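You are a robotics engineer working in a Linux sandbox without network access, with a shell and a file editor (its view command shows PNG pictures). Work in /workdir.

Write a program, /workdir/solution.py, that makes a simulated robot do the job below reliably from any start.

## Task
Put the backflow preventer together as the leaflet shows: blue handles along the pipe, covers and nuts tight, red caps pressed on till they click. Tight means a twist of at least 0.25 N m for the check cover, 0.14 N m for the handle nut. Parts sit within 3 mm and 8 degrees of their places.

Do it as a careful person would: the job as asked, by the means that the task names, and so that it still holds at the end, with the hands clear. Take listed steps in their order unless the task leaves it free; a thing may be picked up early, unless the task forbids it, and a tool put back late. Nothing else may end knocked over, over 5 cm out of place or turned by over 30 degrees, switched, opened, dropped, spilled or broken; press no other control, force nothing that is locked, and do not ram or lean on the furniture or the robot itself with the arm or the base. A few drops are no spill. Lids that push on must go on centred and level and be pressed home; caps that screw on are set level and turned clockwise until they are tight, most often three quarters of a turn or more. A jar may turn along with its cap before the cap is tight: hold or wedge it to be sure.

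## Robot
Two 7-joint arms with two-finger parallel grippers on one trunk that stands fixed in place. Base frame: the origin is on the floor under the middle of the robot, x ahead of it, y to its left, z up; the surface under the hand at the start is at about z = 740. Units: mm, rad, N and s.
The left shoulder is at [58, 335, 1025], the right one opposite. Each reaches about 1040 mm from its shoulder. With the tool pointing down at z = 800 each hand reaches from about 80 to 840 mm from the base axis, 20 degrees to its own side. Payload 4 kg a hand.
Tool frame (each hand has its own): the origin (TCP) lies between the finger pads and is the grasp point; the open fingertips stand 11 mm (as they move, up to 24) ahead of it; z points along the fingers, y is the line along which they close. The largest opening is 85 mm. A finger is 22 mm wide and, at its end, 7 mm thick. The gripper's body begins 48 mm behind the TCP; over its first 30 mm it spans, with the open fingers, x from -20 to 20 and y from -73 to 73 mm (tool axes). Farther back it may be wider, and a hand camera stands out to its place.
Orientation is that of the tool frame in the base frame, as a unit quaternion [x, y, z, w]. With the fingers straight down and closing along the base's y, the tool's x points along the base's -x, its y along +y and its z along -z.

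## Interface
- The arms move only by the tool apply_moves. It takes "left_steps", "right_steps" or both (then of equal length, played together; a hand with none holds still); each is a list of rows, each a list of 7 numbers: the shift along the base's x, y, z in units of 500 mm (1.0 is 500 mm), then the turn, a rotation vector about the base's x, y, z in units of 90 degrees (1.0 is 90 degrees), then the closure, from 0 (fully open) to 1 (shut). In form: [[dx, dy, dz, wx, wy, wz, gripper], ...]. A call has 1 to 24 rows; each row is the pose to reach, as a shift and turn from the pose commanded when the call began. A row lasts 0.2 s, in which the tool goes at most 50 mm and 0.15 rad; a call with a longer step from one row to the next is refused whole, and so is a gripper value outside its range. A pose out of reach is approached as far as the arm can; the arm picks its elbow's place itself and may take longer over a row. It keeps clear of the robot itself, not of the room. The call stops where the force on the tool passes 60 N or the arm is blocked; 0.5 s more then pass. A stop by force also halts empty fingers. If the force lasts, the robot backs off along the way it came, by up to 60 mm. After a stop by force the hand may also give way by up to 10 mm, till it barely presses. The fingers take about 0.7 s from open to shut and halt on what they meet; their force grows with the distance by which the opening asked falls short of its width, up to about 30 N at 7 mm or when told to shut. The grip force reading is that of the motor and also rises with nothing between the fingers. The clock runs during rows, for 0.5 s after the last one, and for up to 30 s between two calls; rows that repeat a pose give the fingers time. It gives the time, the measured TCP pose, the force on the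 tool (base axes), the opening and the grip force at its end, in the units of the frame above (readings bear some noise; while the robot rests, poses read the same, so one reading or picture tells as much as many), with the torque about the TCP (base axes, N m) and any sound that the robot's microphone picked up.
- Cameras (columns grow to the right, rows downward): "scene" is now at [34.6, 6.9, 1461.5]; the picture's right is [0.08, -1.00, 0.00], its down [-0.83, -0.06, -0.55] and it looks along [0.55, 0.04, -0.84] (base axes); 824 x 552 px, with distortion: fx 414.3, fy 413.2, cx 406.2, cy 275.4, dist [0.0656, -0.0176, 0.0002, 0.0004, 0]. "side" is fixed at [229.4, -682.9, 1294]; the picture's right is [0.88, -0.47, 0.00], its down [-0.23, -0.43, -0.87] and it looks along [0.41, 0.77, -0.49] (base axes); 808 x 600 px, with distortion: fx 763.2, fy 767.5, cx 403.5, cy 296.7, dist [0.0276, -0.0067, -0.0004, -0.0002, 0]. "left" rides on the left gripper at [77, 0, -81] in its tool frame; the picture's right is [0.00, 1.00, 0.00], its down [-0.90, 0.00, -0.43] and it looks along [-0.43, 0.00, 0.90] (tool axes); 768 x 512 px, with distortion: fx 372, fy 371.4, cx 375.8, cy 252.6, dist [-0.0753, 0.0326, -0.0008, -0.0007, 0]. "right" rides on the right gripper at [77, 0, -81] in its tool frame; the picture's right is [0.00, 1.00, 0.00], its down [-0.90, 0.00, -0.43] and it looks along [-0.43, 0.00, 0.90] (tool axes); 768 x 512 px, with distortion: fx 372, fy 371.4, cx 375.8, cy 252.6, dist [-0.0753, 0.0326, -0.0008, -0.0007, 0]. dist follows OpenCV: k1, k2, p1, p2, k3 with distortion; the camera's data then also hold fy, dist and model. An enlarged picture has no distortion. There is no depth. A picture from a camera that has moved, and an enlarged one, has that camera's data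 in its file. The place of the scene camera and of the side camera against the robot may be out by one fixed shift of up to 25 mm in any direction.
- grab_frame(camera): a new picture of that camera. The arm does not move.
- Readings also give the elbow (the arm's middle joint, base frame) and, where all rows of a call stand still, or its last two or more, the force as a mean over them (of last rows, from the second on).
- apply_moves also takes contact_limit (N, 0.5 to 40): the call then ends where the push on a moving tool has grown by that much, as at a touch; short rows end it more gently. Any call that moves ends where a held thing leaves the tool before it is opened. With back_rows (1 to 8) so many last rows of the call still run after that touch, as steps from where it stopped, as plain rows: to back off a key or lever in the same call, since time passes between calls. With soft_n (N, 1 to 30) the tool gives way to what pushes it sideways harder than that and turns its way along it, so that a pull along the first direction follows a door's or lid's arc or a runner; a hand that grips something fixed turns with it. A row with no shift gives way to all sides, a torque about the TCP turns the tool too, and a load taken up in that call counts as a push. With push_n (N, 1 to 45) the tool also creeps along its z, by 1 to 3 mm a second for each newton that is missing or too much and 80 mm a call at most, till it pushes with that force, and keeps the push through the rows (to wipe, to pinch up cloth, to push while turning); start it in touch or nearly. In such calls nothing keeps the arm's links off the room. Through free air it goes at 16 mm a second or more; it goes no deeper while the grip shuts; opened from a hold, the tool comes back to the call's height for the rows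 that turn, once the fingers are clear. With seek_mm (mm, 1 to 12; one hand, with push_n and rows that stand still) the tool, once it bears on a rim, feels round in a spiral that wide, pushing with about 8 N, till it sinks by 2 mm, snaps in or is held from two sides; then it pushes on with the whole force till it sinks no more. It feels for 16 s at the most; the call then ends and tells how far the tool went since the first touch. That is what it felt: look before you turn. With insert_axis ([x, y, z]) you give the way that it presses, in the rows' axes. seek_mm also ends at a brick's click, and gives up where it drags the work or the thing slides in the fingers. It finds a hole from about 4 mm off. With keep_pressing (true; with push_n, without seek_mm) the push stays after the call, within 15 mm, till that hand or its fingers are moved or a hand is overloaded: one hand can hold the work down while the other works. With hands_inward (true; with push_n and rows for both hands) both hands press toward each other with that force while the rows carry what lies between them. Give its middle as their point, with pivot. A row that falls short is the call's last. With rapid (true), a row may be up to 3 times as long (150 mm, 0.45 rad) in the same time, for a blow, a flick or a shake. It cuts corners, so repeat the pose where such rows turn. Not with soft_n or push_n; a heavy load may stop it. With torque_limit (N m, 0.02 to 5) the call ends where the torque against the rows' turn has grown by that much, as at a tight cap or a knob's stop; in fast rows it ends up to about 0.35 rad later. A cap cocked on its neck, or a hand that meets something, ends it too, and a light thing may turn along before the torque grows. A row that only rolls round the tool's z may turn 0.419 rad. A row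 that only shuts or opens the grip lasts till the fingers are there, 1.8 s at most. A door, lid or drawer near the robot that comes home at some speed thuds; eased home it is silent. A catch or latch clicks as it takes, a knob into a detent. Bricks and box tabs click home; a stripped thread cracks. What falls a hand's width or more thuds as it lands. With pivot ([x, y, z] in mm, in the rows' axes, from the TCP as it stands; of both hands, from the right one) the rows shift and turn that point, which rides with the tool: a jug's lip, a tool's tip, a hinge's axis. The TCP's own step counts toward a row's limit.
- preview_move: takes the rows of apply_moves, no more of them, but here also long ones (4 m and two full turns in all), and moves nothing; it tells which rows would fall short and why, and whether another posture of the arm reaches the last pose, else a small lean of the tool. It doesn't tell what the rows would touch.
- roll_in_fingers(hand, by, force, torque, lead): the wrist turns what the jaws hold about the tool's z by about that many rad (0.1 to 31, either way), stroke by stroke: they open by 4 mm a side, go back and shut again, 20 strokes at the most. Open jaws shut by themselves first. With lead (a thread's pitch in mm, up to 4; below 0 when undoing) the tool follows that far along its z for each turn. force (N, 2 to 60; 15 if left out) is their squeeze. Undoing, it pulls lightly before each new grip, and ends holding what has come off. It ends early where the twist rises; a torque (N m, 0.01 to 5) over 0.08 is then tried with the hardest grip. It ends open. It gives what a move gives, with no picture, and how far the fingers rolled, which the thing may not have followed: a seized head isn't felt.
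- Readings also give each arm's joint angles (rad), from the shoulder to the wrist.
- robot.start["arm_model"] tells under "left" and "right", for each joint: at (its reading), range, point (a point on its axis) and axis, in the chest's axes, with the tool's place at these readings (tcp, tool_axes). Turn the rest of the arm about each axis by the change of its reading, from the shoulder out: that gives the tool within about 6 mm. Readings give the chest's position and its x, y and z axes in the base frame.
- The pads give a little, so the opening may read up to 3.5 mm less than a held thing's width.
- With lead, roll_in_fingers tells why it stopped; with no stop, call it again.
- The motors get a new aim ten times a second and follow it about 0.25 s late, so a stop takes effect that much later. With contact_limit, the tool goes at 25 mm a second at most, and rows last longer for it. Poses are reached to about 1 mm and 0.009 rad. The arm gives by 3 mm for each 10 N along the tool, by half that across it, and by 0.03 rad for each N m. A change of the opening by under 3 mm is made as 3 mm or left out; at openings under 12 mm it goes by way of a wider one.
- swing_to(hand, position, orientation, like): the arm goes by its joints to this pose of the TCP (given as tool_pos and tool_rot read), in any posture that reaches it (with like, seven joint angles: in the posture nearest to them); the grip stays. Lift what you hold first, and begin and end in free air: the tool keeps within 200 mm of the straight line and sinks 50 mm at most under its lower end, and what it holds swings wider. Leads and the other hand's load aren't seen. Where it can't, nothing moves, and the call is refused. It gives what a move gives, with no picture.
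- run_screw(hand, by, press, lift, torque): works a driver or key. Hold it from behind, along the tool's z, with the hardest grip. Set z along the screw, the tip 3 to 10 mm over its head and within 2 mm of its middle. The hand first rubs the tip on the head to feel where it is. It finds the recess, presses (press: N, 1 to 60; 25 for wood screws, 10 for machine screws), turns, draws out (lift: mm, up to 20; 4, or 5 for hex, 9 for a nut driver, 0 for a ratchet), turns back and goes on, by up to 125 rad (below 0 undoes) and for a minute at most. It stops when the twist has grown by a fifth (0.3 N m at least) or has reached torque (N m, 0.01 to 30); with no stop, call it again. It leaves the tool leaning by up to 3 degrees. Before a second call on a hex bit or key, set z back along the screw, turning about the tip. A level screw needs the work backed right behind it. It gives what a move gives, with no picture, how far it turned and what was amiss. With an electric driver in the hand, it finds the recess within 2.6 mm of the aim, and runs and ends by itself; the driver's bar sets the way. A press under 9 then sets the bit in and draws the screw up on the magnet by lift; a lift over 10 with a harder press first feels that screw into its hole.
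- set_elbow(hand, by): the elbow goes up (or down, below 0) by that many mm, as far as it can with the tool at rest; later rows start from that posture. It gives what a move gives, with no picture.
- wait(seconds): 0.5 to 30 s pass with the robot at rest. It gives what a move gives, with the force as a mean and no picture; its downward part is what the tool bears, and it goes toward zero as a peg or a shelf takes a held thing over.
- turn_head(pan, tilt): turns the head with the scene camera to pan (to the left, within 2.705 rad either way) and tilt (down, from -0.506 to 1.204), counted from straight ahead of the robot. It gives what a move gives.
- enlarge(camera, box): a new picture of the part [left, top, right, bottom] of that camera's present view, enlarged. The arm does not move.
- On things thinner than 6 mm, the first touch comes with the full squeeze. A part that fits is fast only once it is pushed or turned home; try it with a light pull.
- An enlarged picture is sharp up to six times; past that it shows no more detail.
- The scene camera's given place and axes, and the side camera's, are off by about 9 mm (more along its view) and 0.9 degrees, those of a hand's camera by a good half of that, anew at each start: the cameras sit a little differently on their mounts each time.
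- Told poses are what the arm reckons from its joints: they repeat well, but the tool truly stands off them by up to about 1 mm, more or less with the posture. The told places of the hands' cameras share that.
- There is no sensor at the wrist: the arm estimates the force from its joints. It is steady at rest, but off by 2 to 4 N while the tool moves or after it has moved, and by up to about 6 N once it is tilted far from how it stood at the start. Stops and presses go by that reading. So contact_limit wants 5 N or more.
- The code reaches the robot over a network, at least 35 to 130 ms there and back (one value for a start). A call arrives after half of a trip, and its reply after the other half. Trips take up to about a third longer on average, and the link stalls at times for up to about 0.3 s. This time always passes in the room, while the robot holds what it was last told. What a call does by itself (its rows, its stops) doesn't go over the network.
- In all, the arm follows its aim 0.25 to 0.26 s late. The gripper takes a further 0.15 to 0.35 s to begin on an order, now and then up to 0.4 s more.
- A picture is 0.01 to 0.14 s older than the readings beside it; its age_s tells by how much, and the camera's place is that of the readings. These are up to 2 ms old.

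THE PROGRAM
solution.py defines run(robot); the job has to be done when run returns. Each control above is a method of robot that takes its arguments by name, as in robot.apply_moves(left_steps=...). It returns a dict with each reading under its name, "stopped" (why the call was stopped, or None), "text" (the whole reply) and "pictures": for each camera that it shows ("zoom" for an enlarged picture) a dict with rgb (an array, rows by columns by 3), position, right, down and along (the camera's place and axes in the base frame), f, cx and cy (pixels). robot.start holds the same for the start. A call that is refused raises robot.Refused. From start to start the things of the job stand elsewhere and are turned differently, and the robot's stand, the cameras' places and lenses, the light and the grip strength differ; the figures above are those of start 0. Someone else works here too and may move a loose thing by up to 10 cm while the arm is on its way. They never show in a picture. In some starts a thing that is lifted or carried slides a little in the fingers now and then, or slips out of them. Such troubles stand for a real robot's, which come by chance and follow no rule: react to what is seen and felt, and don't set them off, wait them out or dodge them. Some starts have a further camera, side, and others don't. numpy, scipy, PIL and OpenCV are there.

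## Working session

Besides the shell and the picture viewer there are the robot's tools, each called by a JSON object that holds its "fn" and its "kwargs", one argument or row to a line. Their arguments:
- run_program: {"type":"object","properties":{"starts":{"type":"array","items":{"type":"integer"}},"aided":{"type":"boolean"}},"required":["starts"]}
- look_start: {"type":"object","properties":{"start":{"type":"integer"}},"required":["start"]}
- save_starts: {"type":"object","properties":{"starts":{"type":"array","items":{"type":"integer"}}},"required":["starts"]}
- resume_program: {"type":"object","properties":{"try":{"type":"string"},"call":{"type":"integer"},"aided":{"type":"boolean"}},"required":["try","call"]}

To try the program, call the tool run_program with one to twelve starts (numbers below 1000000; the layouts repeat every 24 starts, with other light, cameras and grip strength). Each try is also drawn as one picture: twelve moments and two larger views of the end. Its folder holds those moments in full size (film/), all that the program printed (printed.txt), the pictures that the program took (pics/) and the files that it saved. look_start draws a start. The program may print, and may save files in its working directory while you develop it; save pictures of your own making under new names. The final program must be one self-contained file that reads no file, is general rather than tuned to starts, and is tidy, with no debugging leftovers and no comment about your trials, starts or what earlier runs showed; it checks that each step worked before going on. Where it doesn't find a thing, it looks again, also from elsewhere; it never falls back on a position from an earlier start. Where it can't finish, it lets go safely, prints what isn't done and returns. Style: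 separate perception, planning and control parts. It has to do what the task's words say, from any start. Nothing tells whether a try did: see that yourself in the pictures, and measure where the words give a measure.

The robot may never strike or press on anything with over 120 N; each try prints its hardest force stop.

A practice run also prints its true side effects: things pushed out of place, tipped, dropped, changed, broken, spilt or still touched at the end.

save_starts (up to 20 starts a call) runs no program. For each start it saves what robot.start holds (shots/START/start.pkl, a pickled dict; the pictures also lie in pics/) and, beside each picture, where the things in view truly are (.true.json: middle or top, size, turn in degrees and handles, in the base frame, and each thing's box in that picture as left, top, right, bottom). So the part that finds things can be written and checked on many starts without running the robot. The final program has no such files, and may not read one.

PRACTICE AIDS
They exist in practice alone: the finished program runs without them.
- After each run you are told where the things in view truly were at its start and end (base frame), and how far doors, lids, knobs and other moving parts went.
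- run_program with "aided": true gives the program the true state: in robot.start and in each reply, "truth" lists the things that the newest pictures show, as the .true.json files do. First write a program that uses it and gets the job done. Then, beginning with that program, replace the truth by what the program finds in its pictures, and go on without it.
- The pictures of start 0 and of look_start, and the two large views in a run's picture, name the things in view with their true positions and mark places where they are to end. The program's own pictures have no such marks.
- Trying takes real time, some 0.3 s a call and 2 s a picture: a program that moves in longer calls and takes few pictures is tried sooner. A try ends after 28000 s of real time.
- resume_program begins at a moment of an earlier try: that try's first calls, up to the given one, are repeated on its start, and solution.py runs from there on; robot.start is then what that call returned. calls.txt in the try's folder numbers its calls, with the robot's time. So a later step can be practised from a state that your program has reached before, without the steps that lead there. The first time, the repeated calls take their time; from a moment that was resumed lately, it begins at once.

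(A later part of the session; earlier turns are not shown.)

```bash
cd /workdir && cat src/20_parts.py src/64_handle.py
```

```text
# ======================================================================================
# The things of the job. A part's frame has its origin under its middle and z along its axis.
# The body's frame has its origin under the plate, x along the pipe and the cocks toward -y.
# ======================================================================================

TABLE, BOARD, CLOTH, TALL = 740.0, 749.0, 800.0, 960.0
CHAMBERS, STEMS = [(-42, 0), (42, 0)], [(-128, 0), (128, 0)]
COCKS = [(-86, -40), (0, -40), (86, -40)]


def pipework_shape():
    shape = rod(16, -110, 110).at((0, 0, 42), turn(Y * np.pi / 2))
    for x, y in CHAMBERS:
        shape += lathe([(0, 21), (16, 21.5), (19.5, 24), (22, 28), (23, 33), (23, 83.1), (19.55, 83.1),
                        (18.35, 81.9), (18.35, 61.1), (0, 61.1)], 40).at((x, y, 0))
    for x, y in STEMS:
        shape += (rod(9.9, 45, 67.8) + rod(5.55, 67, 77.5, 4, np.pi / 4) + rod(4, 77, 89, 16, chamfer=1)).at((x, y, 0))
        valve = hexagon(33, 100.3, 112.7, np.pi / 6) + hexagon(33, 143.3, 155.7, np.pi / 6) + rod(18.55, 82, 94)
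        valve += lathe([(0, 112), (16.2, 112), (18, 118), (19, 124), (19, 132), (18, 138), (16.2, 144), (0, 144)])
        shape += valve.at((0, 0, 42), turn(Y * np.sign(x) * np.pi / 2))
    for x, y in COCKS:
        shape += (hexagon(14.8, 35.3, 56, np.pi / 6) + rod(4.8, 55, 66, 16, chamfer=1)).at((x, y, 0))
        shape += rod(5.9, 5, 38, 12).at((x, 0, 42.1), turn(X * np.pi / 2))
    return shape


def handle_shape():
    def ring(quarter, z):
        half = quarter + [(-x, y) for x, y in quarter[::-1]]
        return [(side * x, side * y, z) for side in (1, -1) for x, y in half]
    rim = [(28.6, 3.7), (28.1, 5.6), (26.6, 7.0), (24.6, 7.6), (9.8, 8.8)]
    hole = [(4.35, 1), (4.35, 2), (4.35, 3), (4.35, 4.35), (2, 4.35)]
    return skin([ring(hole, 0), ring(rim, 0), ring(rim, 11), ring(hole, 11)])


def nut_shape():
    def ring(z):
        return [6.55 / np.cos(wrap(a, np.pi / 3)) * level(a) + z * UP for a in np.arange(24) * np.pi / 12]
    return skin([circle(4.3, 0, 24), ring(0), ring(6.4), circle(4.3, 6.4, 24)])


def wire_points(turns):
    """Points on the spring's wire, about the spring's middle, so many turns from the wire's middle."""
    heights = np.interp(turns, (-4, -3.08, 3.08, 4), (-16, -15.25, 15.25, 16))
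    return np.stack([6.8 * np.cos(2 * np.pi * turns), 6.8 * np.sin(2 * np.pi * turns), heights], -1)


FITTINGS = pipework_shape() + block((-55, -56.9, 9), (55, -42.8, 10.2))
BODY = FITTINGS + block((-159.7, -59.4, 0), (159.7, 59.4, 10))


@dataclass(frozen=True)
class Hold:
    """A way to take a part between the pads, across its axis."""
    width: float
    heights: tuple                  # points of the axis to go for, the best first
    lines: tuple = tuple(range(0, 360, 15))     # headings of the closing line, in degrees
    floor: float = -np.inf          # the pads must stay above this height
    squeeze: float = 8.0            # by how much less than the width the fingers are asked to open
    pitch: float = np.radians(75)   # the part can be fitted with the tool this far off its axis; never if negative


@dataclass(eq=False)
class Kind:
    """A kind of part. Heights are those of its underside in the body's frame."""
    name: str
    shape: Shape
    places: list
    entry: float                    # where it begins to engage
    rest: float                     # where it comes to by a light push
    home: float                     # where it sits at the end
    snag: float                     # stopped this far above its rest, it has not gone in
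    slack: float                    # it may be let go this far above its rest
    holds: list
    spin: float = 0.0               # the turn about its axis after which it looks the same; 0 if round
    two_way: bool = False           # the same either way up
    tight: float = 0.0              # the twist in N m that it must be screwed down with
    lead: float = 0.0               # its thread's pitch

    @cached_property
    def middle(self):
        return self.shape.vertices[:, 2].max() / 2 * UP

    @cached_property
    def radius(self):
        return np.linalg.norm(self.shape.vertices - self.middle, axis=1).max()


FLATS, CORNERS = tuple(range(0, 360, 60)), tuple(range(30, 360, 60))
CAP = Kind("cap", lathe([(0, 11), (5.1, 11), (5.1, 1), (6.1, 0), (8.4, 0), (8.4, 14.8), (7.1, 16), (0, 16)]),
           COCKS, entry=66, rest=56.9, home=55.6, snag=4, slack=3, holds=[Hold(16.8, (11, 8, 14))])
SEAT = Kind("seat", lathe([(8.9, 0), (16.6, 0), (18, 1.4), (18, 30.9), (15.9, 30.9), (14.9, 29.9), (14.9, 4.9),
                           (9.9, 4.9), (8.9, 3.9)], 36),
            CHAMBERS, entry=83.1, rest=61.1, home=61.1, snag=5, slack=9, holds=[Hold(36, (27, 16), pitch=0.7)])
POPPET = Kind("poppet", lathe([(0, 0), (7, 0), (8.4, 1.5), (8.4, 5.3), (13.4, 5.3), (14.4, 6.3), (14.4, 10.1),
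                               (4.5, 12), (4.5, 45.4), (3.3, 46.6), (0, 46.6)], 32),
              CHAMBERS, entry=92, rest=61.5, home=61.5, snag=3, slack=7, holds=[Hold(9, (39, 31), floor=15, pitch=1.6)])
SPRING = Kind("spring", lathe([(6, 0), (7.7, 0), (7.7, 33), (6, 33)]), CHAMBERS, entry=108, rest=72.5, home=72.5,
              snag=6, slack=12, two_way=True, holds=[Hold(15.5, (28, 22), squeeze=3.5)])
GASKET = Kind("gasket", lathe([(18.3, 0), (22.6, 0), (22.6, 3.9), (18.3, 3.9)], 36), CHAMBERS, entry=108, rest=90,
              home=83.1, snag=5, slack=20, two_way=True, holds=[Hold(45.2, (3.1,), squeeze=27, pitch=-1)])
COVER = Kind("cover", lathe([(0, 18), (23.4, 18), (23.4, 0), (27, 0), (27, 17), (20.2, 21.5), (13, 25), (0, 25)], 36)
             + hexagon(31.4, 21, 38.4, np.pi / 6),
             CHAMBERS, entry=104, rest=79.3, home=75, snag=3.3, slack=0, spin=np.pi / 3, tight=0.25, lead=1.5,
             holds=[Hold(31.4, (34,), FLATS, floor=26, pitch=0.09), Hold(54, (9,), pitch=-1)])
HANDLE = Kind("handle", handle_shape(), STEMS, entry=89, rest=67.8, home=67.8, snag=5, slack=2, spin=np.pi,
              two_way=True, holds=[Hold(17.6, (7,), (90, 270), pitch=0.6), Hold(57.2, (5.5,), (0, 180), pitch=-1)])
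NUT = Kind("nut", nut_shape(), STEMS, entry=89, rest=86.3, home=78.8, snag=2.2, slack=0, spin=np.pi / 3, two_way=True,
           tight=0.14, lead=1.25, holds=[Hold(13.1, (3.2,), FLATS, floor=1, pitch=0.09),
                                         Hold(13.1, (3.2,), FLATS, pitch=-1), Hold(15, (3.2,), CORNERS, pitch=-1)])
WALL_PINCH = Hold(8.8, (), squeeze=6.8)
LEAFLET = [CAP, SEAT, POPPET, SPRING, GASKET, COVER, HANDLE, NUT]


@dataclass(eq=False)
class Part:
    kind: Kind
    pose: np.ndarray
    match: float = 1.0

    @property
    def middle(self):
        return apply(self.pose, self.kind.middle)

    @property
    def tilt(self):
        return angle_between(self.pose[:3, 2], UP)

    @property
    def foot(self):
        return apply(self.pose, self.kind.shape.vertices)[:, 2].min()

    @property
    def solid(self):
        return self.kind.shape, self.pose

    def flipped(self):
        """The same solid, for a part that is the same either way up."""
        return Part(self.kind, self.pose @ pose(2 * self.kind.middle, turn(np.pi * X)), self.match)


def fingertip(opening):
    """How far the fingertips stand ahead of the TCP."""
    return float(np.interp(opening, (0, 17, 29, 42, 59, 72, 85), (24.1, 24.3, 23.7, 22.1, 19.1, 15.5, 11.0)))


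def fingers_shape(opening):
    """Both fingers with their links in the tool's frame, a little larger than they are."""
    gap, tip = opening / 2, fingertip(opening)
    finger = block((-11.5, gap - 0.4, tip - 38), (11.5, gap + 8, tip + 0.5))
    finger += slab([(gap + 1, tip - 48), (gap + 17, tip - 48), (gap + 14, tip - 1), (gap + 1, tip - 1)], 9)
    finger += slab([(max(gap - 9, 0), -64), (78, -64), (gap + 38, tip - 48), (gap + 1, tip - 41)], 17)
    return finger + finger.at(rot=turn(np.pi * UP))


# ======================================================================================
# Control: handling the body and the parts
# ======================================================================================

class Fitter(Lookout):
    """Takes parts and fits them, by sight and by feel."""

    def __init__(self, robot):
        super().__init__(robot)
        self.tried = []             # the tool's poses in grips that have failed

    def slide_body(self, hand, shift):
        """Drags the body over the table, with a finger in each of its chambers."""
        TAG[0] = "slide"  #DEV
        tool = slide_grip(hand.reach, self.scene.body, shift)[1]
        hand.asked = 72.0
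        self.travel(hand, tool @ pose(-42 * UP))
        self.check_body(hand)
        tool = slide_grip(hand.reach, self.scene.body, shift)[1]
        if hand.feel(tool[:3, 3] - hand.pose[:3, 3], 8, 4) > 8:
            raise Setback("the fingers did not enter the chambers")
        hand.grip(0)
        held, way = inverse(hand.pose) @ self.scene.body, unit(shift)
        if hand.opening > 45:
            hand.play(hand.line(shifted(hand.aim, 5 * UP), shifted(hand.aim, 5 * UP + shift + 14 * way), step=2.5))
            hand.play([shifted(hand.aim, -16 * way - 5 * UP)] * 3)
            body = hand.pose @ held
            self.scene.body = pose((*body[:2, 3], TABLE), turn(heading(body[:3, 0]) * UP))
        hand.grip(72)
        hand.move(hand.aim @ pose(-45 * UP))

    def pick(self, hand, part, grip, views):
        """Takes the part, after a last look at it from just above."""
        hand.asked = grip.opening
        self.tried.append(grip.pose)
        self.travel(hand, grip.approach)
        view = hand.close_up(part.middle, 2 * part.kind.radius + 40)
        here = refit(grip.part, [view], shift=0.7)
        grip.part = refit(grip.part, [*views, view])
        say("last look match %.2f all %.2f" % (here.match, grip.part.match), grip.part.middle - part.middle)  #DEV
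        note(what="last", kind=part.kind.name, pose=grip.part.pose)  #DEV
        if here.match < min(0.5 * part.match, 0.3) or apart(grip.pose, self.tried[-1]) > 30:
            raise Setback(f"the {part.kind.name} has moved")
        if grip.hold is WALL_PINCH:
            hand.adjust(shifted(grip.approach, 3 * UP))
            hand.feel(grip.pose[:3, 3] + 3 * UP - hand.pose[:3, 3], step=4)
            hand.feel(-6 * UP, 5, 0.7)
        else:
            hand.adjust(grip.approach)
            if hand.feel(grip.pose[:3, 3] - hand.pose[:3, 3], step=3) > 2.5:
                raise Setback(f"the fingers met something beside the {part.kind.name}")
        hand.grip(grip.hold.width - grip.hold.squeeze)
        if not hand.pinching or hand.opening > grip.hold.width + 3:
            raise Setback(f"the fingers did not close on the {part.kind.name} as planned")
        off = (inverse(hand.pose) @ grip.pose)[:3, 3] * (1, grip.hold is WALL_PINCH, 1)
        if hand.feel(25 * UP, 15, 3) > 5 and hand.pinching:
            raise Setback(f"the {part.kind.name} is stuck")
        hand.load = hand.taken = Part(part.kind, pose(off) @ inverse(grip.tool))
        hand.hold = grip.hold
        self.scene.loose.remove(part)
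        if on_peg(part):
            self.scene.pegs.append((rod(part.kind.radius - 3, -12, 1), pose(part.middle)))
        self.check_load(hand)
        self.tried.pop()

    def lower(self, hand, by):
        """Lowers the load by so much, or till it touches. Gives the distance left."""
        left = hand.feel(-by * UP)
        if not hand.pinching:
            raise Missing(f"the {hand.load.kind.name} has slipped from the hand")
        return left

    def release(self, hand):
        """Opens the fingers and draws back. Gives the part as it was let go."""
        part = Part(hand.load.kind, hand.pose @ hand.load.pose)
        hand.grip(hand.hold.width + 8)
        hand.load = None
        hand.move(hand.aim @ pose(-30 * UP), step=8)
        return part

    def lay_down(self, hand, setting=None):
        """Sets the load on the table; with no plan, on the best spot that there is for it."""
        scene, load = self.scene, hand.load
        TAG[0] = "lay " + load.kind.name  #DEV
        if setting is None:
            terrain = scene.terrain()
            spots = free_spots(self.reaches, self.hands.index(hand), scene, terrain, hand.pose[:3, 3])
            settings = (laying_down(hand.reach, terrain, spots, load.kind, hand.hold, load.pose, tilt, slack)
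                        for slack in (4, 15) for tilt in (0, np.pi / 2))
            setting = next((setting for setting in settings if setting.target is not None), None)
        if setting is None:
            raise Setback(f"there is no spot for the {load.kind.name}")
        self.travel(hand, shifted(setting.target, (setting.drop + 15) * UP) @ inverse(load.pose))
        hand.feel(-15.5 * UP)
        scene.loose.append(self.release(hand))

    def line_up(self, hand, target, height, allowance):
        """Brings the load right over its place at this height; target is its pose there in the body's frame.
        The allowance shifts it along the line of sight, along which the camera measures least well."""
        for _ in range(3):
            self.check_body(hand, [self.check_load(hand)])
            tool = hand.pose
            sight = level(heading(tool[:3, :3] @ (hand.load.middle - hand.mount[:3, 3])))
            part = shifted(self.scene.body @ target, (height - target[2, 3]) * UP + allowance * sight)
            askew = angle_between(hand.load.pose[:3, 2], -UP)
            if askew > hand.hold.pitch + 0.03:
                raise Setback(f"the {hand.load.kind.name} has turned in the fingers")
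            goal = part @ inverse(hand.load.pose)
            if hand.load.kind.tight:
                goal = pose(part[:3, 3] - hand.aim[:3, :3] @ hand.load.pose[:3, 3], hand.aim[:3, :3])
            say("correct", goal[:3, 3] - tool[:3, 3], np.degrees(rotvec_of(goal[:3, :3] @ tool[:3, :3].T)))  #DEV
            hand.adjust(goal)
            if length((goal - tool)[:3, 3]) < 2:
                return

    def insert(self, hand, setting):
        """Carries the load to its place and lowers it as far as it goes by a light push."""
        scene, kind = self.scene, hand.load.kind
        target, hover = inverse(scene.body) @ setting.target, kind.entry + 6

        def over(height):
            return shifted(scene.body @ target, (height - kind.rest) * UP) @ inverse(hand.load.pose)

        def short():
            return (hand.pose @ hand.load.pose)[2, 3] - scene.body[2, 3] - kind.rest - setting.drop

        self.travel(hand, hand.reach.pulled_in(over(max(hover, 118))))
        self.check_body(hand)
        upright = hand.load.tilt > 2.7 and kind not in (SPRING, GASKET)
        for attempt, allowance in enumerate((0, 0, 0, 0) if upright else (0, 1.3, -1.3, 2.6, -2.6)):
            hand.move(over(hover), step=15)
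            self.line_up(hand, target, hover, allowance)
            self.lower(hand, short() + (1.5 if setting.drop == 0 else 0))
            say("lowered short %.2f" % short(), (inverse(scene.body) @ hand.pose @ hand.load.pose)[:2, 3] - setting.place)  #DEV
            if short() > kind.snag and upright:
                if attempt < 2:
                    self.wiggle(hand)
                else:
                    hand.push(9, seek_mm=2.5)
                say("eased short %.2f" % short())  #DEV
            if short() < kind.snag:
                return
        raise Setback(f"the {kind.name} does not go in")

    def wiggle(self, hand):
        """Turns the load to and fro under a light push, so that it slips past an edge or finds its square."""
        pivot = hand.pose[:3, :3] @ hand.load.pose[:3, 3]
        turns = [0.04, 0.08, 0.12, 0.08, 0.04, 0, -0.04, -0.08, -0.12, -0.08, -0.04, 0, 0, 0]
        hand.play([pose(hand.aim[:3, 3], turn(by * UP) @ hand.aim[:3, :3]) for by in turns],
                  push_n=6, insert_axis=[0, 0, -1], pivot=pivot.tolist())

    def stand_over(self, hand, place, height, opening, lines):
        """Brings the empty hand upright over a place, its fingertips at this height, closing along one of the lines."""
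        scene, reach = self.scene, hand.reach
        tools = [scene.body @ pose((*place, height + fingertip(opening)), tool_rot(line - np.pi / 2)) for line in lines]
        tool = min(tools, key=lambda tool: min(reach.strain(tool), 1e3) + 3 * abs(reach.twist(tool) - hand.twist))
        local = inverse(scene.body) @ tool
        hand.asked = opening
        self.travel(hand, tool)
        self.check_body(hand)
        hand.adjust(scene.body @ local)

    def click_cap(self, hand, place):
        """Presses a cap with the closed fingertips, ever harder till it clicks. Tells whether it is on."""
        self.stand_over(hand, place, CAP.rest + 28, 0, np.radians(np.arange(0, 360, 15)))
        touched = hand.feel(-19 * UP, 5) > 0
        for force in (20, 32, 45) if touched else ():
            hand.push(force)
            say("cap top %.2f" % (hand.pose[2, 3] - fingertip(0) - self.scene.body[2, 3]), self.link.sounds)  #DEV
            if any("snap" in sound or "click" in sound for sound in self.link.sounds):
                break
        self.withdraw(hand)
        return touched

    def withdraw(self, hand):
        """Lifts the empty hand, and opens it for a look at the work."""
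        hand.move(shifted(hand.aim, 35 * UP), step=10)
        hand.grip(60)

    def straddle(self, hand, part, place, height):
        """Puts the open fingers on either side of a threaded part whose underside is at this height."""
        hold, body = part.kind.holds[0], self.scene.body
        tips = hold.floor + 1 + max(height - (4 if part.kind is NUT else 0), part.kind.home)
        upright = tool_rot(yaw_and_lean(hand.aim[:3, :3])[0])
        hand.adjust(pose(apply(body, (*place, tips + fingertip(hold.width))), upright))

    def regrip(self, hand, part, place):
        """Brings the open fingers round a threaded part, in line with its flats."""
        kind, local = part.kind, inverse(self.scene.body) @ part.pose
        self.stand_over(hand, place, local[2, 3] + 2 * kind.middle[2] + 8, kind.holds[0].width + 12,
                        heading(local[:3, 0]) + np.radians(FLATS))
        self.straddle(hand, part, place, local[2, 3])

    def screw_down(self, hand, part, place):
        """Turns the part between the fingers clockwise, following it down. Tells whether it got tight."""
        kind, text = part.kind, ""
        height, hand.load = (inverse(self.scene.body) @ part.pose)[2, 3], None
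        while height > kind.home - 6 and "torque asked" not in text and "on nothing" not in text:
            if text:
                self.straddle(hand, part, place, height)
            torque = kind.tight * (1.8 if height > kind.home - 2.5 else 1.4)
            text = hand.use("roll_in_fingers", by=7.5, force=25, torque=torque, lead=kind.lead)
            hand.asked = max(hand.opening, kind.holds[0].width + 8)
            rolled = sum(map(float, re.findall(r"fingers rolled: ([\d.]+)", text)))
            height -= max(rolled, 2) * kind.lead / (2 * np.pi)
            say("rolled %.1f height %.1f tips %.2f" % (rolled, height, hand.pose[2, 3] - fingertip(kind.holds[0].width) - self.scene.body[2, 3]))  #DEV
        self.withdraw(hand)
        return "torque asked" in text

    def unscrew(self, hand, part, place):
        """Backs off a part that has jammed on its thread."""
        kind = part.kind
        depth = max(kind.rest - (inverse(self.scene.body) @ part.pose)[2, 3], 0)
        self.regrip(hand, part, place)
        hand.use("roll_in_fingers", by=-min(3 + 2 * np.pi * depth / kind.lead, 30), force=40, lead=-kind.lead)
        hand.grip(kind.holds[0].width + 10)
        self.withdraw(hand)

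    def work_gasket(self, hand, place, part):
        """Centres a ring that hangs on its seat between the fingers, and presses it down round the seat.
        A side that hangs beside the chamber is first pushed in and drawn up over the rim."""
        def tips_to(height, opening):
            return (self.scene.body[2, 3] + height + fingertip(opening) - hand.pose[2, 3]) * UP

        ring = Part(GASKET, inverse(self.scene.body) @ part.pose)
        line = heading(ring.middle - (*place, 0) + 20 * ring.pose[:3, 2] * np.sign(ring.pose[2, 2]))
        stages = [(74, 54), (81, 48), (84.5, 45)]
        for way, first in ((line, 0 if ring.foot < 81.5 else 2), (line + np.pi / 2, 2)):
            self.stand_over(hand, place, 102, 72, [way, way + np.pi])
            for height, opening in stages[first:]:
                hand.feel(tips_to(height, opening), 8, 3)
                hand.grip(opening)
                hand.close_up(apply(self.scene.body, (*place, 88)), 85)  #DEV
            hand.grip(52)
            hand.move(shifted(hand.aim, tips_to(101, 38.5)), step=8)
            hand.grip(38.5)
            hand.feel(tips_to(86.5, 38.5), 9)
            say("pressed gasket left %.2f" % tips_to(86.5, 38.5)[2])  #DEV
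            hand.close_up(apply(self.scene.body, (*place, 88)), 85)  #DEV
            self.withdraw(hand)
```

```bash
cd /workdir && cat src/60_hand.py src/62_look.py
```

```text
# ======================================================================================
# Control: one hand
# ======================================================================================

class Setback(Exception):
    """A step did not go as planned; it may be tried again."""


class Missing(Setback):
    """A thing is not where it was thought to be."""


class Unreachable(Setback):
    """The arm has run into its limits."""


def setback_for(stop):
    """The setback that goes with the robot's reason for stopping."""
    return (Unreachable if "out of reach" in stop else Missing if "held thing left" in stop else Setback)(stop)


class Link:
    """The robot's controls, with its latest readings and the sounds that it has heard."""

    def __init__(self, robot):
        self.robot, self.readings, self.sounds = robot, robot.start, []

    def call(self, control, **arguments):
        try:
            reply = getattr(self.robot, control)(**arguments)
        except self.robot.Refused as refusal:
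            raise Setback(f"{control} was refused: {refusal}") from refusal
        if "left_tool_pos" in reply:
            self.readings = reply
        self.sounds += [line for line in reply["text"].splitlines() if line.startswith("heard")]
        trace(self, control, arguments, reply)  #DEV
        return reply


class Hand:
    """Moves one arm and its gripper, and keeps track of the pose last commanded and of what it holds."""

    def __init__(self, link, side):
        self.link, self.side = link, side
        start = link.robot.start
        self.reach = Reach(start["arm_model"][side], np.array(start["chest position"]))
        self.posture = self.reading("joint angles")
        self.aim, self.asked = self.pose, min(self.opening, 85.0)
        self.mount, self.lens = CAMERA_MOUNT, start["pictures"][side]
        self.tint = table_tint(self.lens["rgb"])
        self.load, self.hold = None, None       # the part held, with its pose in the tool's frame, and how
        self.taken = None                       # that part as it was taken, or as it last slid to

    def reading(self, name):
        return np.array(self.link.readings[f"{self.side}_{name}"], float)

    @property
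    def pose(self):
        return pose(self.reading("tool_pos"), Rotation.from_quat(self.reading("tool_rot")).as_matrix())

    @property
    def opening(self):
        return float(self.reading("opening"))

    @property
    def twist(self):
        return self.reach.roll_sign * self.reading("joint angles")[6]

    @property
    def tangled(self):
        """Whether the forearm has rolled over or the wrist bends far backward, which leaves little room to move."""
        roll, bend = self.reading("joint angles")[4:6]
        return abs(roll) > 1.8 or bend < -0.9

    @property
    def pinching(self):
        """Whether something keeps the fingers from closing as far as they were asked to."""
        return self.opening > self.asked + 1.0

    @property
    def points(self):
        """Points on the hand and its load, in the tool's frame."""
        load = [apply(self.load.pose, self.load.kind.shape.vertices)] if self.load else []
        return np.vstack([HAND_POINTS, finger_points(round(self.opening)), finger_points(round(self.asked)), *load])

    def play(self, poses, **options):
        """Runs through the poses, in as few calls as may be. Tells why it stopped short, if it did."""
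        while poses:
            rows = [np.r_[(p[:3, 3] - self.aim[:3, 3]) / 500,
                          rotvec_of(p[:3, :3] @ self.aim[:3, :3].T) / (np.pi / 2), 1 - self.asked / 85]
                    for p in poses[:24]]
            count = next((k + 1 for k, row in enumerate(rows) if length(row[3:6]) > 1.7), len(rows))
            reply = self.link.call("apply_moves", **options,
                                   **{f"{self.side}_steps": [row.tolist() for row in rows[:count]]})
            why = reply["stopped"] or ("a pose was out of reach" if "out of reach" in reply["text"] else None)
            if why and "held thing left" in why and self.pinching:
                self.aim = self.pose
                count = 1 + int(np.argmin([apart(p, self.aim) for p in poses[:count]]))
                poses = self.line(*poses[count:count + 1]) + poses[count + 1:]
            elif why or "push_n" in options:
                self.aim = self.pose
                return why
            else:
                self.aim, poses = poses[count - 1], poses[count:]
        return None

    def line(self, *goals, step=42.0):
        """The rows' poses for going through the goals in straight lines."""
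        return [p for start, goal in zip((self.aim, *goals), goals) for p in between(start, goal, step, 0.13)]

    def move(self, *goals, step=42.0):
        """Moves through the goals and comes to rest at the last."""
        why = self.play(self.line(*goals, step=step) + [goals[-1]] * 2)
        if not why and length(self.pose[:3, 3] - self.aim[:3, 3]) > 1.2:
            self.aim = self.pose
            why = self.play(self.line(goals[-1], step=10) + [goals[-1]] * 2)
        if why:
            raise setback_for(why)
        self.aim = nudged(self.aim, 0.3 * np.r_[self.pose[:3, 3] - self.aim[:3, 3],
                                                rotvec_of(self.pose[:3, :3] @ self.aim[:3, :3].T)])

    def adjust(self, goal):
        """A short move that brings the measured pose, not the commanded one, to the goal."""
        self.move(goal @ inverse(self.pose) @ self.aim, step=8)

    def feel(self, by, limit=6.0, step=2.0):
        """Moves by this shift till something is touched. Gives the distance left."""
        count, goal = int(np.clip(np.ceil(length(by) / step), 1, 22)), self.pose[:3, 3] + by
        why = self.play([shifted(self.aim, by * min(k / count, 1)) for k in range(1, count + 2)], contact_limit=limit)
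        if why and "out of reach" in why:
            raise Unreachable(why)
        return max(float((goal - self.pose[:3, 3]) @ unit(by)), 0.0) if why else 0.0

    def push(self, force, **options):
        """Presses straight down for a moment."""
        self.play([self.aim] * 6, push_n=force, insert_axis=[0, 0, -1], **options)

    def grip(self, opening):
        self.asked = float(np.clip(opening, 0, 85))
        self.play([self.aim] * 2)

    def use(self, control, **arguments):
        """Calls one of the robot's own routines for this hand, and gives its report."""
        reply = self.link.call(control, hand=self.side, **arguments)
        self.aim = self.pose
        return reply["text"]

    def picture(self, box=None):
        """A view through the hand's camera: the whole of it, or this box of pixels enlarged."""
        if box is None:
            picture = self.link.call("grab_frame", camera=self.side)["pictures"][self.side]
        else:
            picture = self.link.call("enlarge", camera=self.side, box=[int(v) for v in box])["pictures"]["zoom"]
        keep(self, picture, box)  #DEV
        return View(picture, self.pose, self.mount, self.tint, self.opening)

    def close_up(self, point, span):
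        """An enlarged view, span mm high, round this point."""
        local = apply(inverse(self.pose @ self.mount), point)
        size = np.array(np.shape(self.lens["rgb"])[1::-1])
        half = size / size[1] * np.clip(round(span * self.lens["f"] / local[2] / 4) * 2, size[1] // 12, size[1] // 2)
        middle = np.clip(np.round(local[:2] / local[2] * self.lens["f"] + (self.lens["cx"], self.lens["cy"])),
                         half, size - half)
        return self.picture([*(middle - half), *(middle + half)])


# ======================================================================================
# Control: getting about and looking
# ======================================================================================

class Lookout:
    """Moves the hands over the table, one at a time, and keeps the scene up to date from their cameras."""

    def __init__(self, robot):
        self.link, self.scene, self.surveys = Link(robot), Scene(), 0
        self.hands = [Hand(self.link, side) for side in ("left", "right")]
        self.reaches = [hand.reach for hand in self.hands]

    @property
    def calibrated(self):
        return all(hand.mount is not CAMERA_MOUNT for hand in self.hands)

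    def go(self, hand, goal):
        """Moves the hand over all that is in its way; if the arm gets tangled, once more from its first posture."""
        def follow_route():
            hand.move(*route(hand.reach, self.scene.terrain(), hand.points, hand.aim, goal, hand.twist))

        with contextlib.suppress(Unreachable):
            follow_route()
            if not hand.tangled:
                return
        with contextlib.suppress(Setback):
            self.unwind(hand)
        try:
            follow_route()
        except Unreachable:
            hand.reach.missed.append(goal)
            raise

    def park(self, hand):
        rest = parking_pose(hand.side)
        if length(hand.aim[:3, 3] - rest[:3, 3]) > 20:
            self.go(hand, rest)

    def unwind(self, hand):
        """Brings an arm that has run into its limits back to its parking pose and its first posture."""
        rest = parking_pose(hand.side)
        hand.play(hand.line(shifted(hand.aim, max(960 - hand.aim[2, 3], 0) * UP)))
        hand.use("swing_to", position=rest[:3, 3].tolist(), like=[*hand.posture[:6], 0.0],
                 orientation=Rotation.from_matrix(rest[:3, :3]).as_quat().tolist())

    def travel(self, hand, goal):
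        self.park(self.hands[hand is self.hands[0]])
        self.go(hand, goal)

    def survey(self):
        """Looks over the whole table, finds the body and maps the ground. Gives the views."""
        TAG[0] = "survey"  #DEV
        scene, views = self.scene, []
        for hand in self.hands:
            if not hand.load:
                hand.asked = 0.0
            for stop in survey_poses(hand.side, self.surveys):
                self.travel(hand, stop)
                views.append(hand.picture())
        self.surveys += 1
        shape = sum((kind.shape.at(where[:3, 3], where[:3, :3]) for (kind, _), where in scene.fitted.items()), BODY)
        fit = find_body(Survey(views), shape, None if self.calibrated else MOUNT_DOUBT)
        say("survey body", fit.pose[:3, 3], np.degrees(heading(fit.pose[:3, 0])), fit.match)  #DEV
        if fit.match < 0.4:
            raise Missing("the body was not found")
        scene.body = fit.pose
        scene.ground = map_ground(Survey(views, scene.assembly()), scene.body)
        return views

    def take_stock(self, lost=None):
        """Finds the parts that are still to be fitted. Those of the lost kind are sought on the plate too."""
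        scene, views = self.scene, self.survey()
        wanted = {kind: len(scene.free_places(kind)) for kind in LEAFLET}
        scene.loose = find_parts(Survey(views, scene.assembly()), scene.ground, wanted, scene.dismissed,
                                 strays(lost, views, scene.assembly()) if lost else [])
        say("stock", *["%s%s t%.0f r%.2f;" % (p.kind.name, p.middle.round(), np.degrees(p.tilt), p.rating) for p in scene.loose])  #DEV
        note(ground=(scene.ground.heights.astype(np.int16), scene.ground.bare), body=scene.body, loose=[(p.kind.name, p.pose) for p in scene.loose])  #DEV

    def look_round(self, hand, target, count, span, used=(), wide=False):
        """Close-ups of a point from so many sides, each after a wide view if that is asked for."""
        views = []
        for stop in viewpoints(hand.reach, self.scene.terrain(), target, count, hand.twist, used):
            self.travel(hand, stop)
            if wide:
                views.append(hand.picture())
            views.append(hand.close_up(target, span))
        if not views:
            raise Setback("there is no place to look from")
        return views

    def calibrate(self, hand, count):
        """Learns how the hand's camera sits on its mount, by looking at the body from all round."""
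        TAG[0] = "calibrate"  #DEV
        scene = self.scene
        views = self.look_round(hand, apply(scene.body, (0, 0, 60)), count, 130, wide=True)
        fit, mount = fit_mount(views, scene.body, scene.assembly()[1:])
        say("calibrate", hand.side, fit.pose[:3, 3], np.degrees(rotvec_of(fit.pose[:3, :3])), "match %.2f" % fit.match, (inverse(CAMERA_MOUNT) @ mount)[:3, 3], np.degrees(rotvec_of((inverse(CAMERA_MOUNT) @ mount)[:3, :3])))  #DEV
        if fit.match < 0.35:
            raise Missing("the body is not where it was")
        scene.body, hand.mount = fit.pose, mount

    def inspect(self, hand, kind, near, hiders):
        """The part that close-ups show near a point, and those close-ups."""
        views = []
        for count in (2, 1):
            views += self.look_round(hand, near, count, 2 * kind.radius + 50, views)
            part = find_near(kind, views, near, hiders)
            say("inspect", kind.name, part.middle, "moved", part.middle - near, "foot %.1f tilt %.1f match %.2f out %.2f" % (part.foot, np.degrees(part.tilt), part.match, standing_out(part, views)))  #DEV
            note(what="inspect", kind=kind.name, pose=part.pose, views=len(views))  #DEV
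            if part.match > 0.5 and part.tilt < 0.02:
                break
        return part, views

    def check_load(self, hand):
        """Measures how the part sits in the hand, and gives the picture."""
        if not hand.pinching:
            raise Missing(f"the {hand.load.kind.name} is not in the hand")
        view = hand.close_up(apply(hand.pose, hand.load.middle), 90)
        if hand.hold.squeeze < 10:
            steady, slid = (fit_load(hand.taken, hand.hold, view, play) for play in (1, 4))
            say("load", hand.load.kind.name, *["shift %s turn %s match %.2f" % (f.pose[:3, 3] - hand.taken.pose[:3, 3], np.degrees(rotvec_of(f.pose[:3, :3] @ hand.taken.pose[:3, :3].T)).round(1), f.match) for f in (steady, slid)[:1 + (slid.match > steady.match + 0.03)]])  #DEV
            if slid.match > steady.match + 0.06 or length(steady.middle - hand.taken.middle) > 2.5:
                hand.taken = slid if slid.match > 0.3 else hand.taken
                steady = fit_load(hand.taken, hand.hold, view)
            note(what="load", kind=hand.load.kind.name, pose=hand.pose @ steady.pose)  #DEV
            if hand.hold is WALL_PINCH and steady.match < 0.33:
                raise Setback("the gasket has swung round in the fingers")
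            if steady.match > 0.25:
                hand.load = steady
        return view

    def check_body(self, hand, views=()):
        """Measures where the body stands, from a new wide view and any others from the same place."""
        scene = self.scene
        hiders = scene.assembly()[1:] + ([(hand.load.kind.shape, hand.pose @ hand.load.pose)] if hand.load else [])
        fit = refit_body(scene.body, [hand.picture(), *views], hiders)
        say("body", fit.pose[:3, 3] - scene.body[:3, 3], np.degrees(rotvec_of(fit.pose[:3, :3] @ scene.body[:3, :3].T)), "z %.2f match %.2f" % (fit.pose[2, 3], fit.match))  #DEV
        note(what="body", kind="body", pose=fit.pose)  #DEV
        if fit.match < 0.38:
            raise Missing("the body is not where it was")
        scene.body = pose(fit.pose[:3, 3], turn(heading(fit.pose[:3, 0]) * UP))

    def check_place(self, hand, kind, place):
        """The part as it is seen at its place: from where the hand is, and if in doubt from elsewhere too."""
        scene = self.scene
        hiders, where = scene.assembly(without=(kind, place)), scene.body @ pose((*place, kind.home))
        middle = apply(where, kind.middle)
        if length(hand.pose[:3, 3] - middle) < 110:
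            part = fit_at_place(kind, where, [hand.close_up(middle, 2 * kind.radius + 40)], hiders)
            report(part, scene.body, place)  #DEV
            if sits_home(part, scene.body, place) and part.match > 0.45 and kind is not GASKET:
                return part
        found, views = self.inspect(hand, kind, middle + 3 * UP, hiders)
        part = fit_at_place(kind, where, views, hiders)
        report(part, scene.body, place), report(found, scene.body, place)  #DEV
        at_place, elsewhere = (one.match * (0.1 + colour_share(one, views, hiders)) for one in (part, found))
        return found if elsewhere > 1.1 * at_place else part
```

```bash
cd /workdir && cat src/66_job.py src/40_arm.py src/00_dev.py
```

```text
# ======================================================================================
# Control: the job
# ======================================================================================

class Job(Fitter):
    """Goes through the leaflet's steps in order, and checks each part before it takes the next."""

    def __init__(self, robot):
        super().__init__(robot)
        self.stale = True           # whether the scene has to be surveyed anew
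        self.doubt = None           # the hand, kind and place of a part that may or may not have got there
        self.baffled = []           # the arms that found no way to take a part, each with where that part was

    def get_ready(self, kind):
        """Finds the body, draws it within reach, calibrates the cameras on it, and finds the parts."""
        scene = self.scene
        if self.calibrated:
            self.take_stock(lost=kind)
        else:
            self.survey()
        chambers_open = len(scene.free_places(POPPET)) == len(CHAMBERS)
        shift = plan_slide(self.reaches, scene) if chambers_open else np.zeros(3)
        say("slide", shift)  #DEV
        if shift.any():
            hand = min(self.hands, key=lambda hand: slide_grip(hand.reach, scene.body, shift)[0])
            self.calibrate(hand, 3)
            self.slide_body(hand, shift)
        if shift.any() or not scene.loose:
            for hand in sorted(self.hands, key=lambda hand: hand.aim[2, 3]):
                self.calibrate(hand, 5)
            self.take_stock()
        self.stale = False

    def secure(self, hand, kind, place, fast=False):
        """Looks at a place, and presses or turns the part there till it is home. Tells whether one is seen."""
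        scene, fast = self.scene, fast or not (kind is CAP or kind.tight)
        scene.loose = [part for part in scene.loose if not (part.kind is kind and blocks(part, scene.body, place))]
        scene.fitted[kind, place] = pose((*place, kind.home))
        try:
            for attempt in range(6):
                part = self.check_place(hand, kind, place)
                home = fast and sits_home(part, scene.body, place)
                if home or attempt == 5 or not convincing(part) or not is_started(part, scene.body, place):
                    break
                if kind is GASKET:
                    self.work_gasket(hand, place, part)
                elif kind is CAP:
                    fast = self.click_cap(hand, place)
                elif fast:
                    self.unscrew(hand, part, place)
                    fast = False
                else:
                    self.regrip(hand, part, place)
                    fast = self.screw_down(hand, part, place)
        finally:
            del scene.fitted[kind, place]
        if home:
            scene.fitted[kind, place] = inverse(scene.body) @ part.pose if kind.tight else pose((*place, kind.home))
        elif convincing(part):
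            print(f"A {kind.name} does not sit right and has to be taken again.")
            scene.loose.insert(0, part)
        self.doubt = None
        return convincing(part)

    def advance(self, kind):
        """Takes one part of this kind to its place, or to a spot from which that can be done."""
        scene = self.scene
        if not scene.parts(kind):
            raise Missing(f"no {kind.name} was found")
        seen, arm, place = assign(self.reaches, scene, kind, self.baffled)
        hand = self.hands[arm]
        self.doubt = (hand, kind, place) if blocks(seen, scene.body, place) else None
        TAG[0] = kind.name; say("=====", kind.name, hand.side, place, seen.middle.round(), self.link.readings["time"], "real %.0f" % (time.time() - T0))  #DEV
        hand.asked = 40.0
        part, views = self.inspect(hand, kind, seen.middle, scene.assembly())
        scene.loose.remove(seen)
        if not convincing(part):
            scene.dismissed.append(seen)
            raise Missing(f"the {kind.name} is not where it was seen")
        scene.loose.append(part)
        grip, setting = plan_transfer(self.reaches, arm, scene, part, place, self.tried)
        if grip is None:
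            self.baffled.append((hand.reach, part.middle))
            raise Setback(f"there is no way to take the {kind.name}")
        say("plan", grip.family[1:], "w", grip.hold.width, "cost %.1f lean %.0f" % (grip.cost, np.degrees(angle_between(grip.pose[:3, 2], -UP))), "->", setting.place or setting.target[:3, 3], "cost %.1f drop %.1f lean %.0f" % (setting.cost, setting.drop, np.degrees(angle_between((setting.target @ grip.tool)[:3, 2], -UP))))  #DEV
        self.pick(hand, part, grip, views)
        if not setting.place:
            return self.lay_down(hand, setting)
        self.doubt = hand, kind, place
        self.link.sounds.clear()
        self.insert(hand, setting)
        if kind.tight:
            hand.push(6)
            tight = self.screw_down(hand, Part(kind, scene.body @ pose((*place, kind.rest))), place)
        else:
            self.release(hand)
            hand.grip(60)
        if not self.secure(hand, kind, place, kind.tight and tight):
            self.doubt = hand, kind, place
            raise Missing(f"the {kind.name} is not seen at its place")

    def recover(self):
        """Leaves both hands empty and clear of everything."""
        for hand in self.hands:
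            try:
                if hand.load and hand.pinching:
                    self.lay_down(hand)
                elif hand.aim[2, 3] < TALL - 60:
                    self.stale |= bool(hand.load)
                    hand.load = None
                    hand.grip(hand.opening + 8)
                    hand.move(hand.reach.pulled_in(hand.aim @ pose(-30 * UP)), step=8)
            except Setback as setback:
                print(f"While clearing the {hand.side} hand: {setback}")
                self.stale = True
                if not hand.load:
                    with contextlib.suppress(Setback):
                        self.unwind(hand)
            if not hand.pinching:
                hand.load = None

    def do_step(self, kind):
        """Fits all parts of one kind. Tells whether that was done."""
        for _ in range(len(kind.places) + 14):
            if not self.scene.free_places(kind):
                break
            try:
                if any(hand.load for hand in self.hands):
                    self.recover()
                if self.stale:
                    self.get_ready(kind)
                if self.doubt:
                    self.secure(*self.doubt)
                else:
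                    self.advance(kind)
            except (Setback, ValueError, cv2.error) as setback:
                print(f"Setback at the {kind.name}s: {setback}")
                if not isinstance(setback, Setback): import traceback; say(traceback.format_exc())  #DEV
                say("SETBACK", kind.name, type(setback).__name__, setback)  #DEV
                self.stale |= isinstance(setback, Missing) or not isinstance(setback, Setback)
                self.recover()
        return not self.scene.free_places(kind)

    def run(self):
        for kind in LEAFLET:
            if kind.name in SKIP: continue  #DEV
            if not self.do_step(kind):
                if GO_ON: self.doubt = None; continue  #DEV
                break
        with contextlib.suppress(Setback):
            self.recover()
            for hand in self.hands:
                self.park(hand)
        counts = {kind.name: len(self.scene.free_places(kind)) for kind in LEAFLET}
        left = [f"{count} {name}(s)" for name, count in counts.items() if count]
        print("Not fitted: " + ", ".join(left) if left else "The backflow preventer is put together.")


def run(robot):
    Job(robot).run()


# ======================================================================================
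# Planning: what an arm can reach, and by which way
# ======================================================================================

DOWN = np.diag([-1.0, 1.0, -1.0])


def tool_rot(yaw, lean=(0, 0, 0)):
    """The tool turned by yaw from its resting orientation, then leant by a horizontal rotation vector."""
    return turn(lean) @ turn(yaw * UP) @ DOWN


def yaw_and_lean(rot):
    lean = rotvec_of(swing(-UP, rot[:, 2])) if rot[2, 2] > -1 + 1e-10 else np.zeros(3)
    return heading((turn(-lean) @ rot @ DOWN)[:, 0]), lean


def between(start, goal, step, turn_step, laps=0):
    """Poses along the straight line from start to goal, which turn the short way round and so many laps more."""
    (yaw0, lean0), (yaw1, lean1) = yaw_and_lean(start[:3, :3]), yaw_and_lean(goal[:3, :3])
    shift, by = goal[:3, 3] - start[:3, 3], wrap(yaw1 - yaw0) + 2 * np.pi * laps
    count = int(np.ceil(max(length(shift) / step, np.hypot(by, length(lean1 - lean0)) / turn_step, 1)))
    return [pose(start[:3, 3] + shift * t, tool_rot(yaw0 + by * t, lean0 + (lean1 - lean0) * t))
            for t in np.arange(1, count + 1) / count]


class Reach:
    """A shoulder-elbow-wrist model of one arm, with the elbow up."""

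    def __init__(self, model, chest):
        point = np.array(model["point"])
        self.shoulder = point[1] + chest
        self.upper, self.fore = length(point[3] - point[1]), length(point[5] - point[3])
        self.hand = length(model["tcp"] - point[5])
        self.roll_sign = -np.sign(np.dot(model["axis"][6], np.array(model["tool_axes"])[2]))
        self.bend_limit = model["range"][5][1]
        self.missed = []

    def wrist(self, tool):
        return tool[:3, 3] - self.hand * tool[:3, 2]

    def azimuth(self, point):
        return heading(point - self.shoulder)

    def elbow(self, tool):
        line = self.wrist(tool) - self.shoulder
        span, along = length(line), unit(line)
        near = min((span ** 2 + self.upper ** 2 - self.fore ** 2) / (2 * span), self.upper)
        return self.shoulder + near * along + np.sqrt(self.upper ** 2 - near ** 2) * unit(UP - along[2] * along)

    def ring(self, tool):
        """The wrist's level distance from the shoulder, and the least and most that it may be at that height."""
        line = self.wrist(tool) - self.shoulder
        least = max(280 ** 2 - line[2] ** 2, self.fore ** 2 - (self.upper - line[2]) ** 2, 150 ** 2) ** 0.5
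        return length(line[:2]), least, max((self.upper + self.fore - 12) ** 2 - line[2] ** 2, 0) ** 0.5

    def spare(self, tool):
        """How far, in mm, the pose is from being out of reach; below zero if it is."""
        out, least, most = self.ring(tool)
        bend = angle_between(self.wrist(tool) - self.elbow(tool), tool[:3, 2])
        return min(most - out, out - least, (self.bend_limit - 0.08 - bend) * 200)

    def strain(self, *tools):
        """A cost for working in these poses. It grows near the arm's limits, the sooner the more the tool leans,
        with a wrist bent backward, and near poses that the arm has failed to reach."""
        spare = min(self.spare(tool) for tool in tools)
        twist = abs(self.twist(tools[0])) if spare > 0 else np.inf
        if twist > 2.9:
            return np.inf
        return (0.3 * max(25 - spare, 0) + 0.5 * twist + 14 * max(twist - 2.4 + 1.2 * (1 + tools[0][2, 2]), 0)
                + 40 * max(-0.1 - np.dot(*self.hinge(tools[0])), 0)
                + sum(40 for other in self.missed if apart(other, tools[0]) < 80))

    def pulled_in(self, tool):
        """The nearest pose at this height that the arm reaches with ease."""
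        out, least, most = self.ring(tool)
        return shifted(tool, (np.clip(out, least + 20, most - 6) - out) * level(self.azimuth(self.wrist(tool))))

    def hinge(self, tool):
        """The wrist's axis of bending, as long as the sine of the bend; and that axis with the hand hanging down."""
        return (np.cross(tool[:3, 2], unit(self.wrist(tool) - self.elbow(tool))),
                np.cross(level(self.azimuth(self.wrist(tool))), UP))

    def twist(self, tool):
        """The last joint's angle: zero with the camera on the far side, growing with yaw."""
        hinge, across = self.hinge(tool)
        hinge = hinge * np.sign(hinge @ across) + 0.1 * across
        return -float(np.arctan2(hinge @ tool[:3, 0], hinge @ tool[:3, 1]))

    def laps(self, start, goal, twist):
        """The whole turns to add to the short way from start to goal, for the last joint to stay in its range."""
        twist += wrap(self.twist(start) - twist)
        twist += (wrap(yaw_and_lean(goal[:3, :3])[0] - yaw_and_lean(start[:3, :3])[0])
                  - wrap(self.azimuth(self.wrist(goal)) - self.azimuth(self.wrist(start))))
        return round((self.twist(goal) - twist) / (2 * np.pi))
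import time, pickle, json, sys
LOG=[]; TAG=['']
def say(*a): print(*a,file=open('say.txt','a'))
def note(**k): LOG[-1].setdefault('fits',[]).append(k)
import numpy as np
np.set_printoptions(precision=2, suppress=True, linewidth=200)
def trace(link,control,arguments,reply):
    link.n=getattr(link,'n',0)+1
    r=link.readings
    if control in ('grab_frame','enlarge'): return
    hs=[h for h in ('left','right') if h+'_steps' in arguments or arguments.get('hand')==h]
    extra=[l[:330].replace('the force on the tool changed by as much as was asked; the commanded pose now lies on the row\'s line, as far along as the tool got','TOUCH') for l in reply['text'].split('\n') if not l.startswith(('left_','right_','chest','head pan','time')) and 'joints allow' not in l]
    opt=' '.join('%s=%s'%(k[:7],len(v) if k.endswith('steps') else (np.round(v,2).tolist() if not isinstance(v,(str,bool)) else v)) for k,v in arguments.items())
    say('  .%d'%link.n,r['time'],control[:5].replace('apply',''),opt,*['%s F%s T%s o%s/%s q%s'%(r[h+'_tool_pos'],r[h+'_wrist_force'],r[h+'_torque'][2],r[h+'_opening'],r[h+'_finger_force'],[round(r[h+'_joint angles'][k],1) for k in (2,5,6)]) for h in hs or (['left','right'] if control=='wait' else [])],*extra)
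def keep(hand,pic,box):
    pic={k:v for k,v in pic.items() if k!='truth'}; pic['rgb']=cv2.imencode('.jpg',np.asarray(pic['rgb'])[...,::-1],[1,97,cv2.IMWRITE_JPEG_SAMPLING_FACTOR,cv2.IMWRITE_JPEG_SAMPLING_FACTOR_444])[1]
    h=hand.side
    LOG.append(dict(n=hand.link.n,tag=TAG[0],cam=h,box=box,pic=pic,mount=hand.mount,tint=hand.tint,state={k:v for k,v in hand.link.readings.items() if k.startswith(h)}))
def save(): pickle.dump(LOG,open('log.pkl','wb'))
SKIP=(); GO_ON=True; T0=time.time()
def report(part,body,place):
    l=inverse(body)@part.pose
    say('  at place',part.kind.name,l[:3,3]-[*place,part.kind.home],'tilt %.1f yaw %.0f match %.2f'%(np.degrees(angle_between(l[:3,2],UP)),np.degrees(heading(l[:3,0])),part.match),'HOME' if sits_home(part,body,place) else 'no')
    note(what='place',kind=part.kind.name,pose=part.pose)
```

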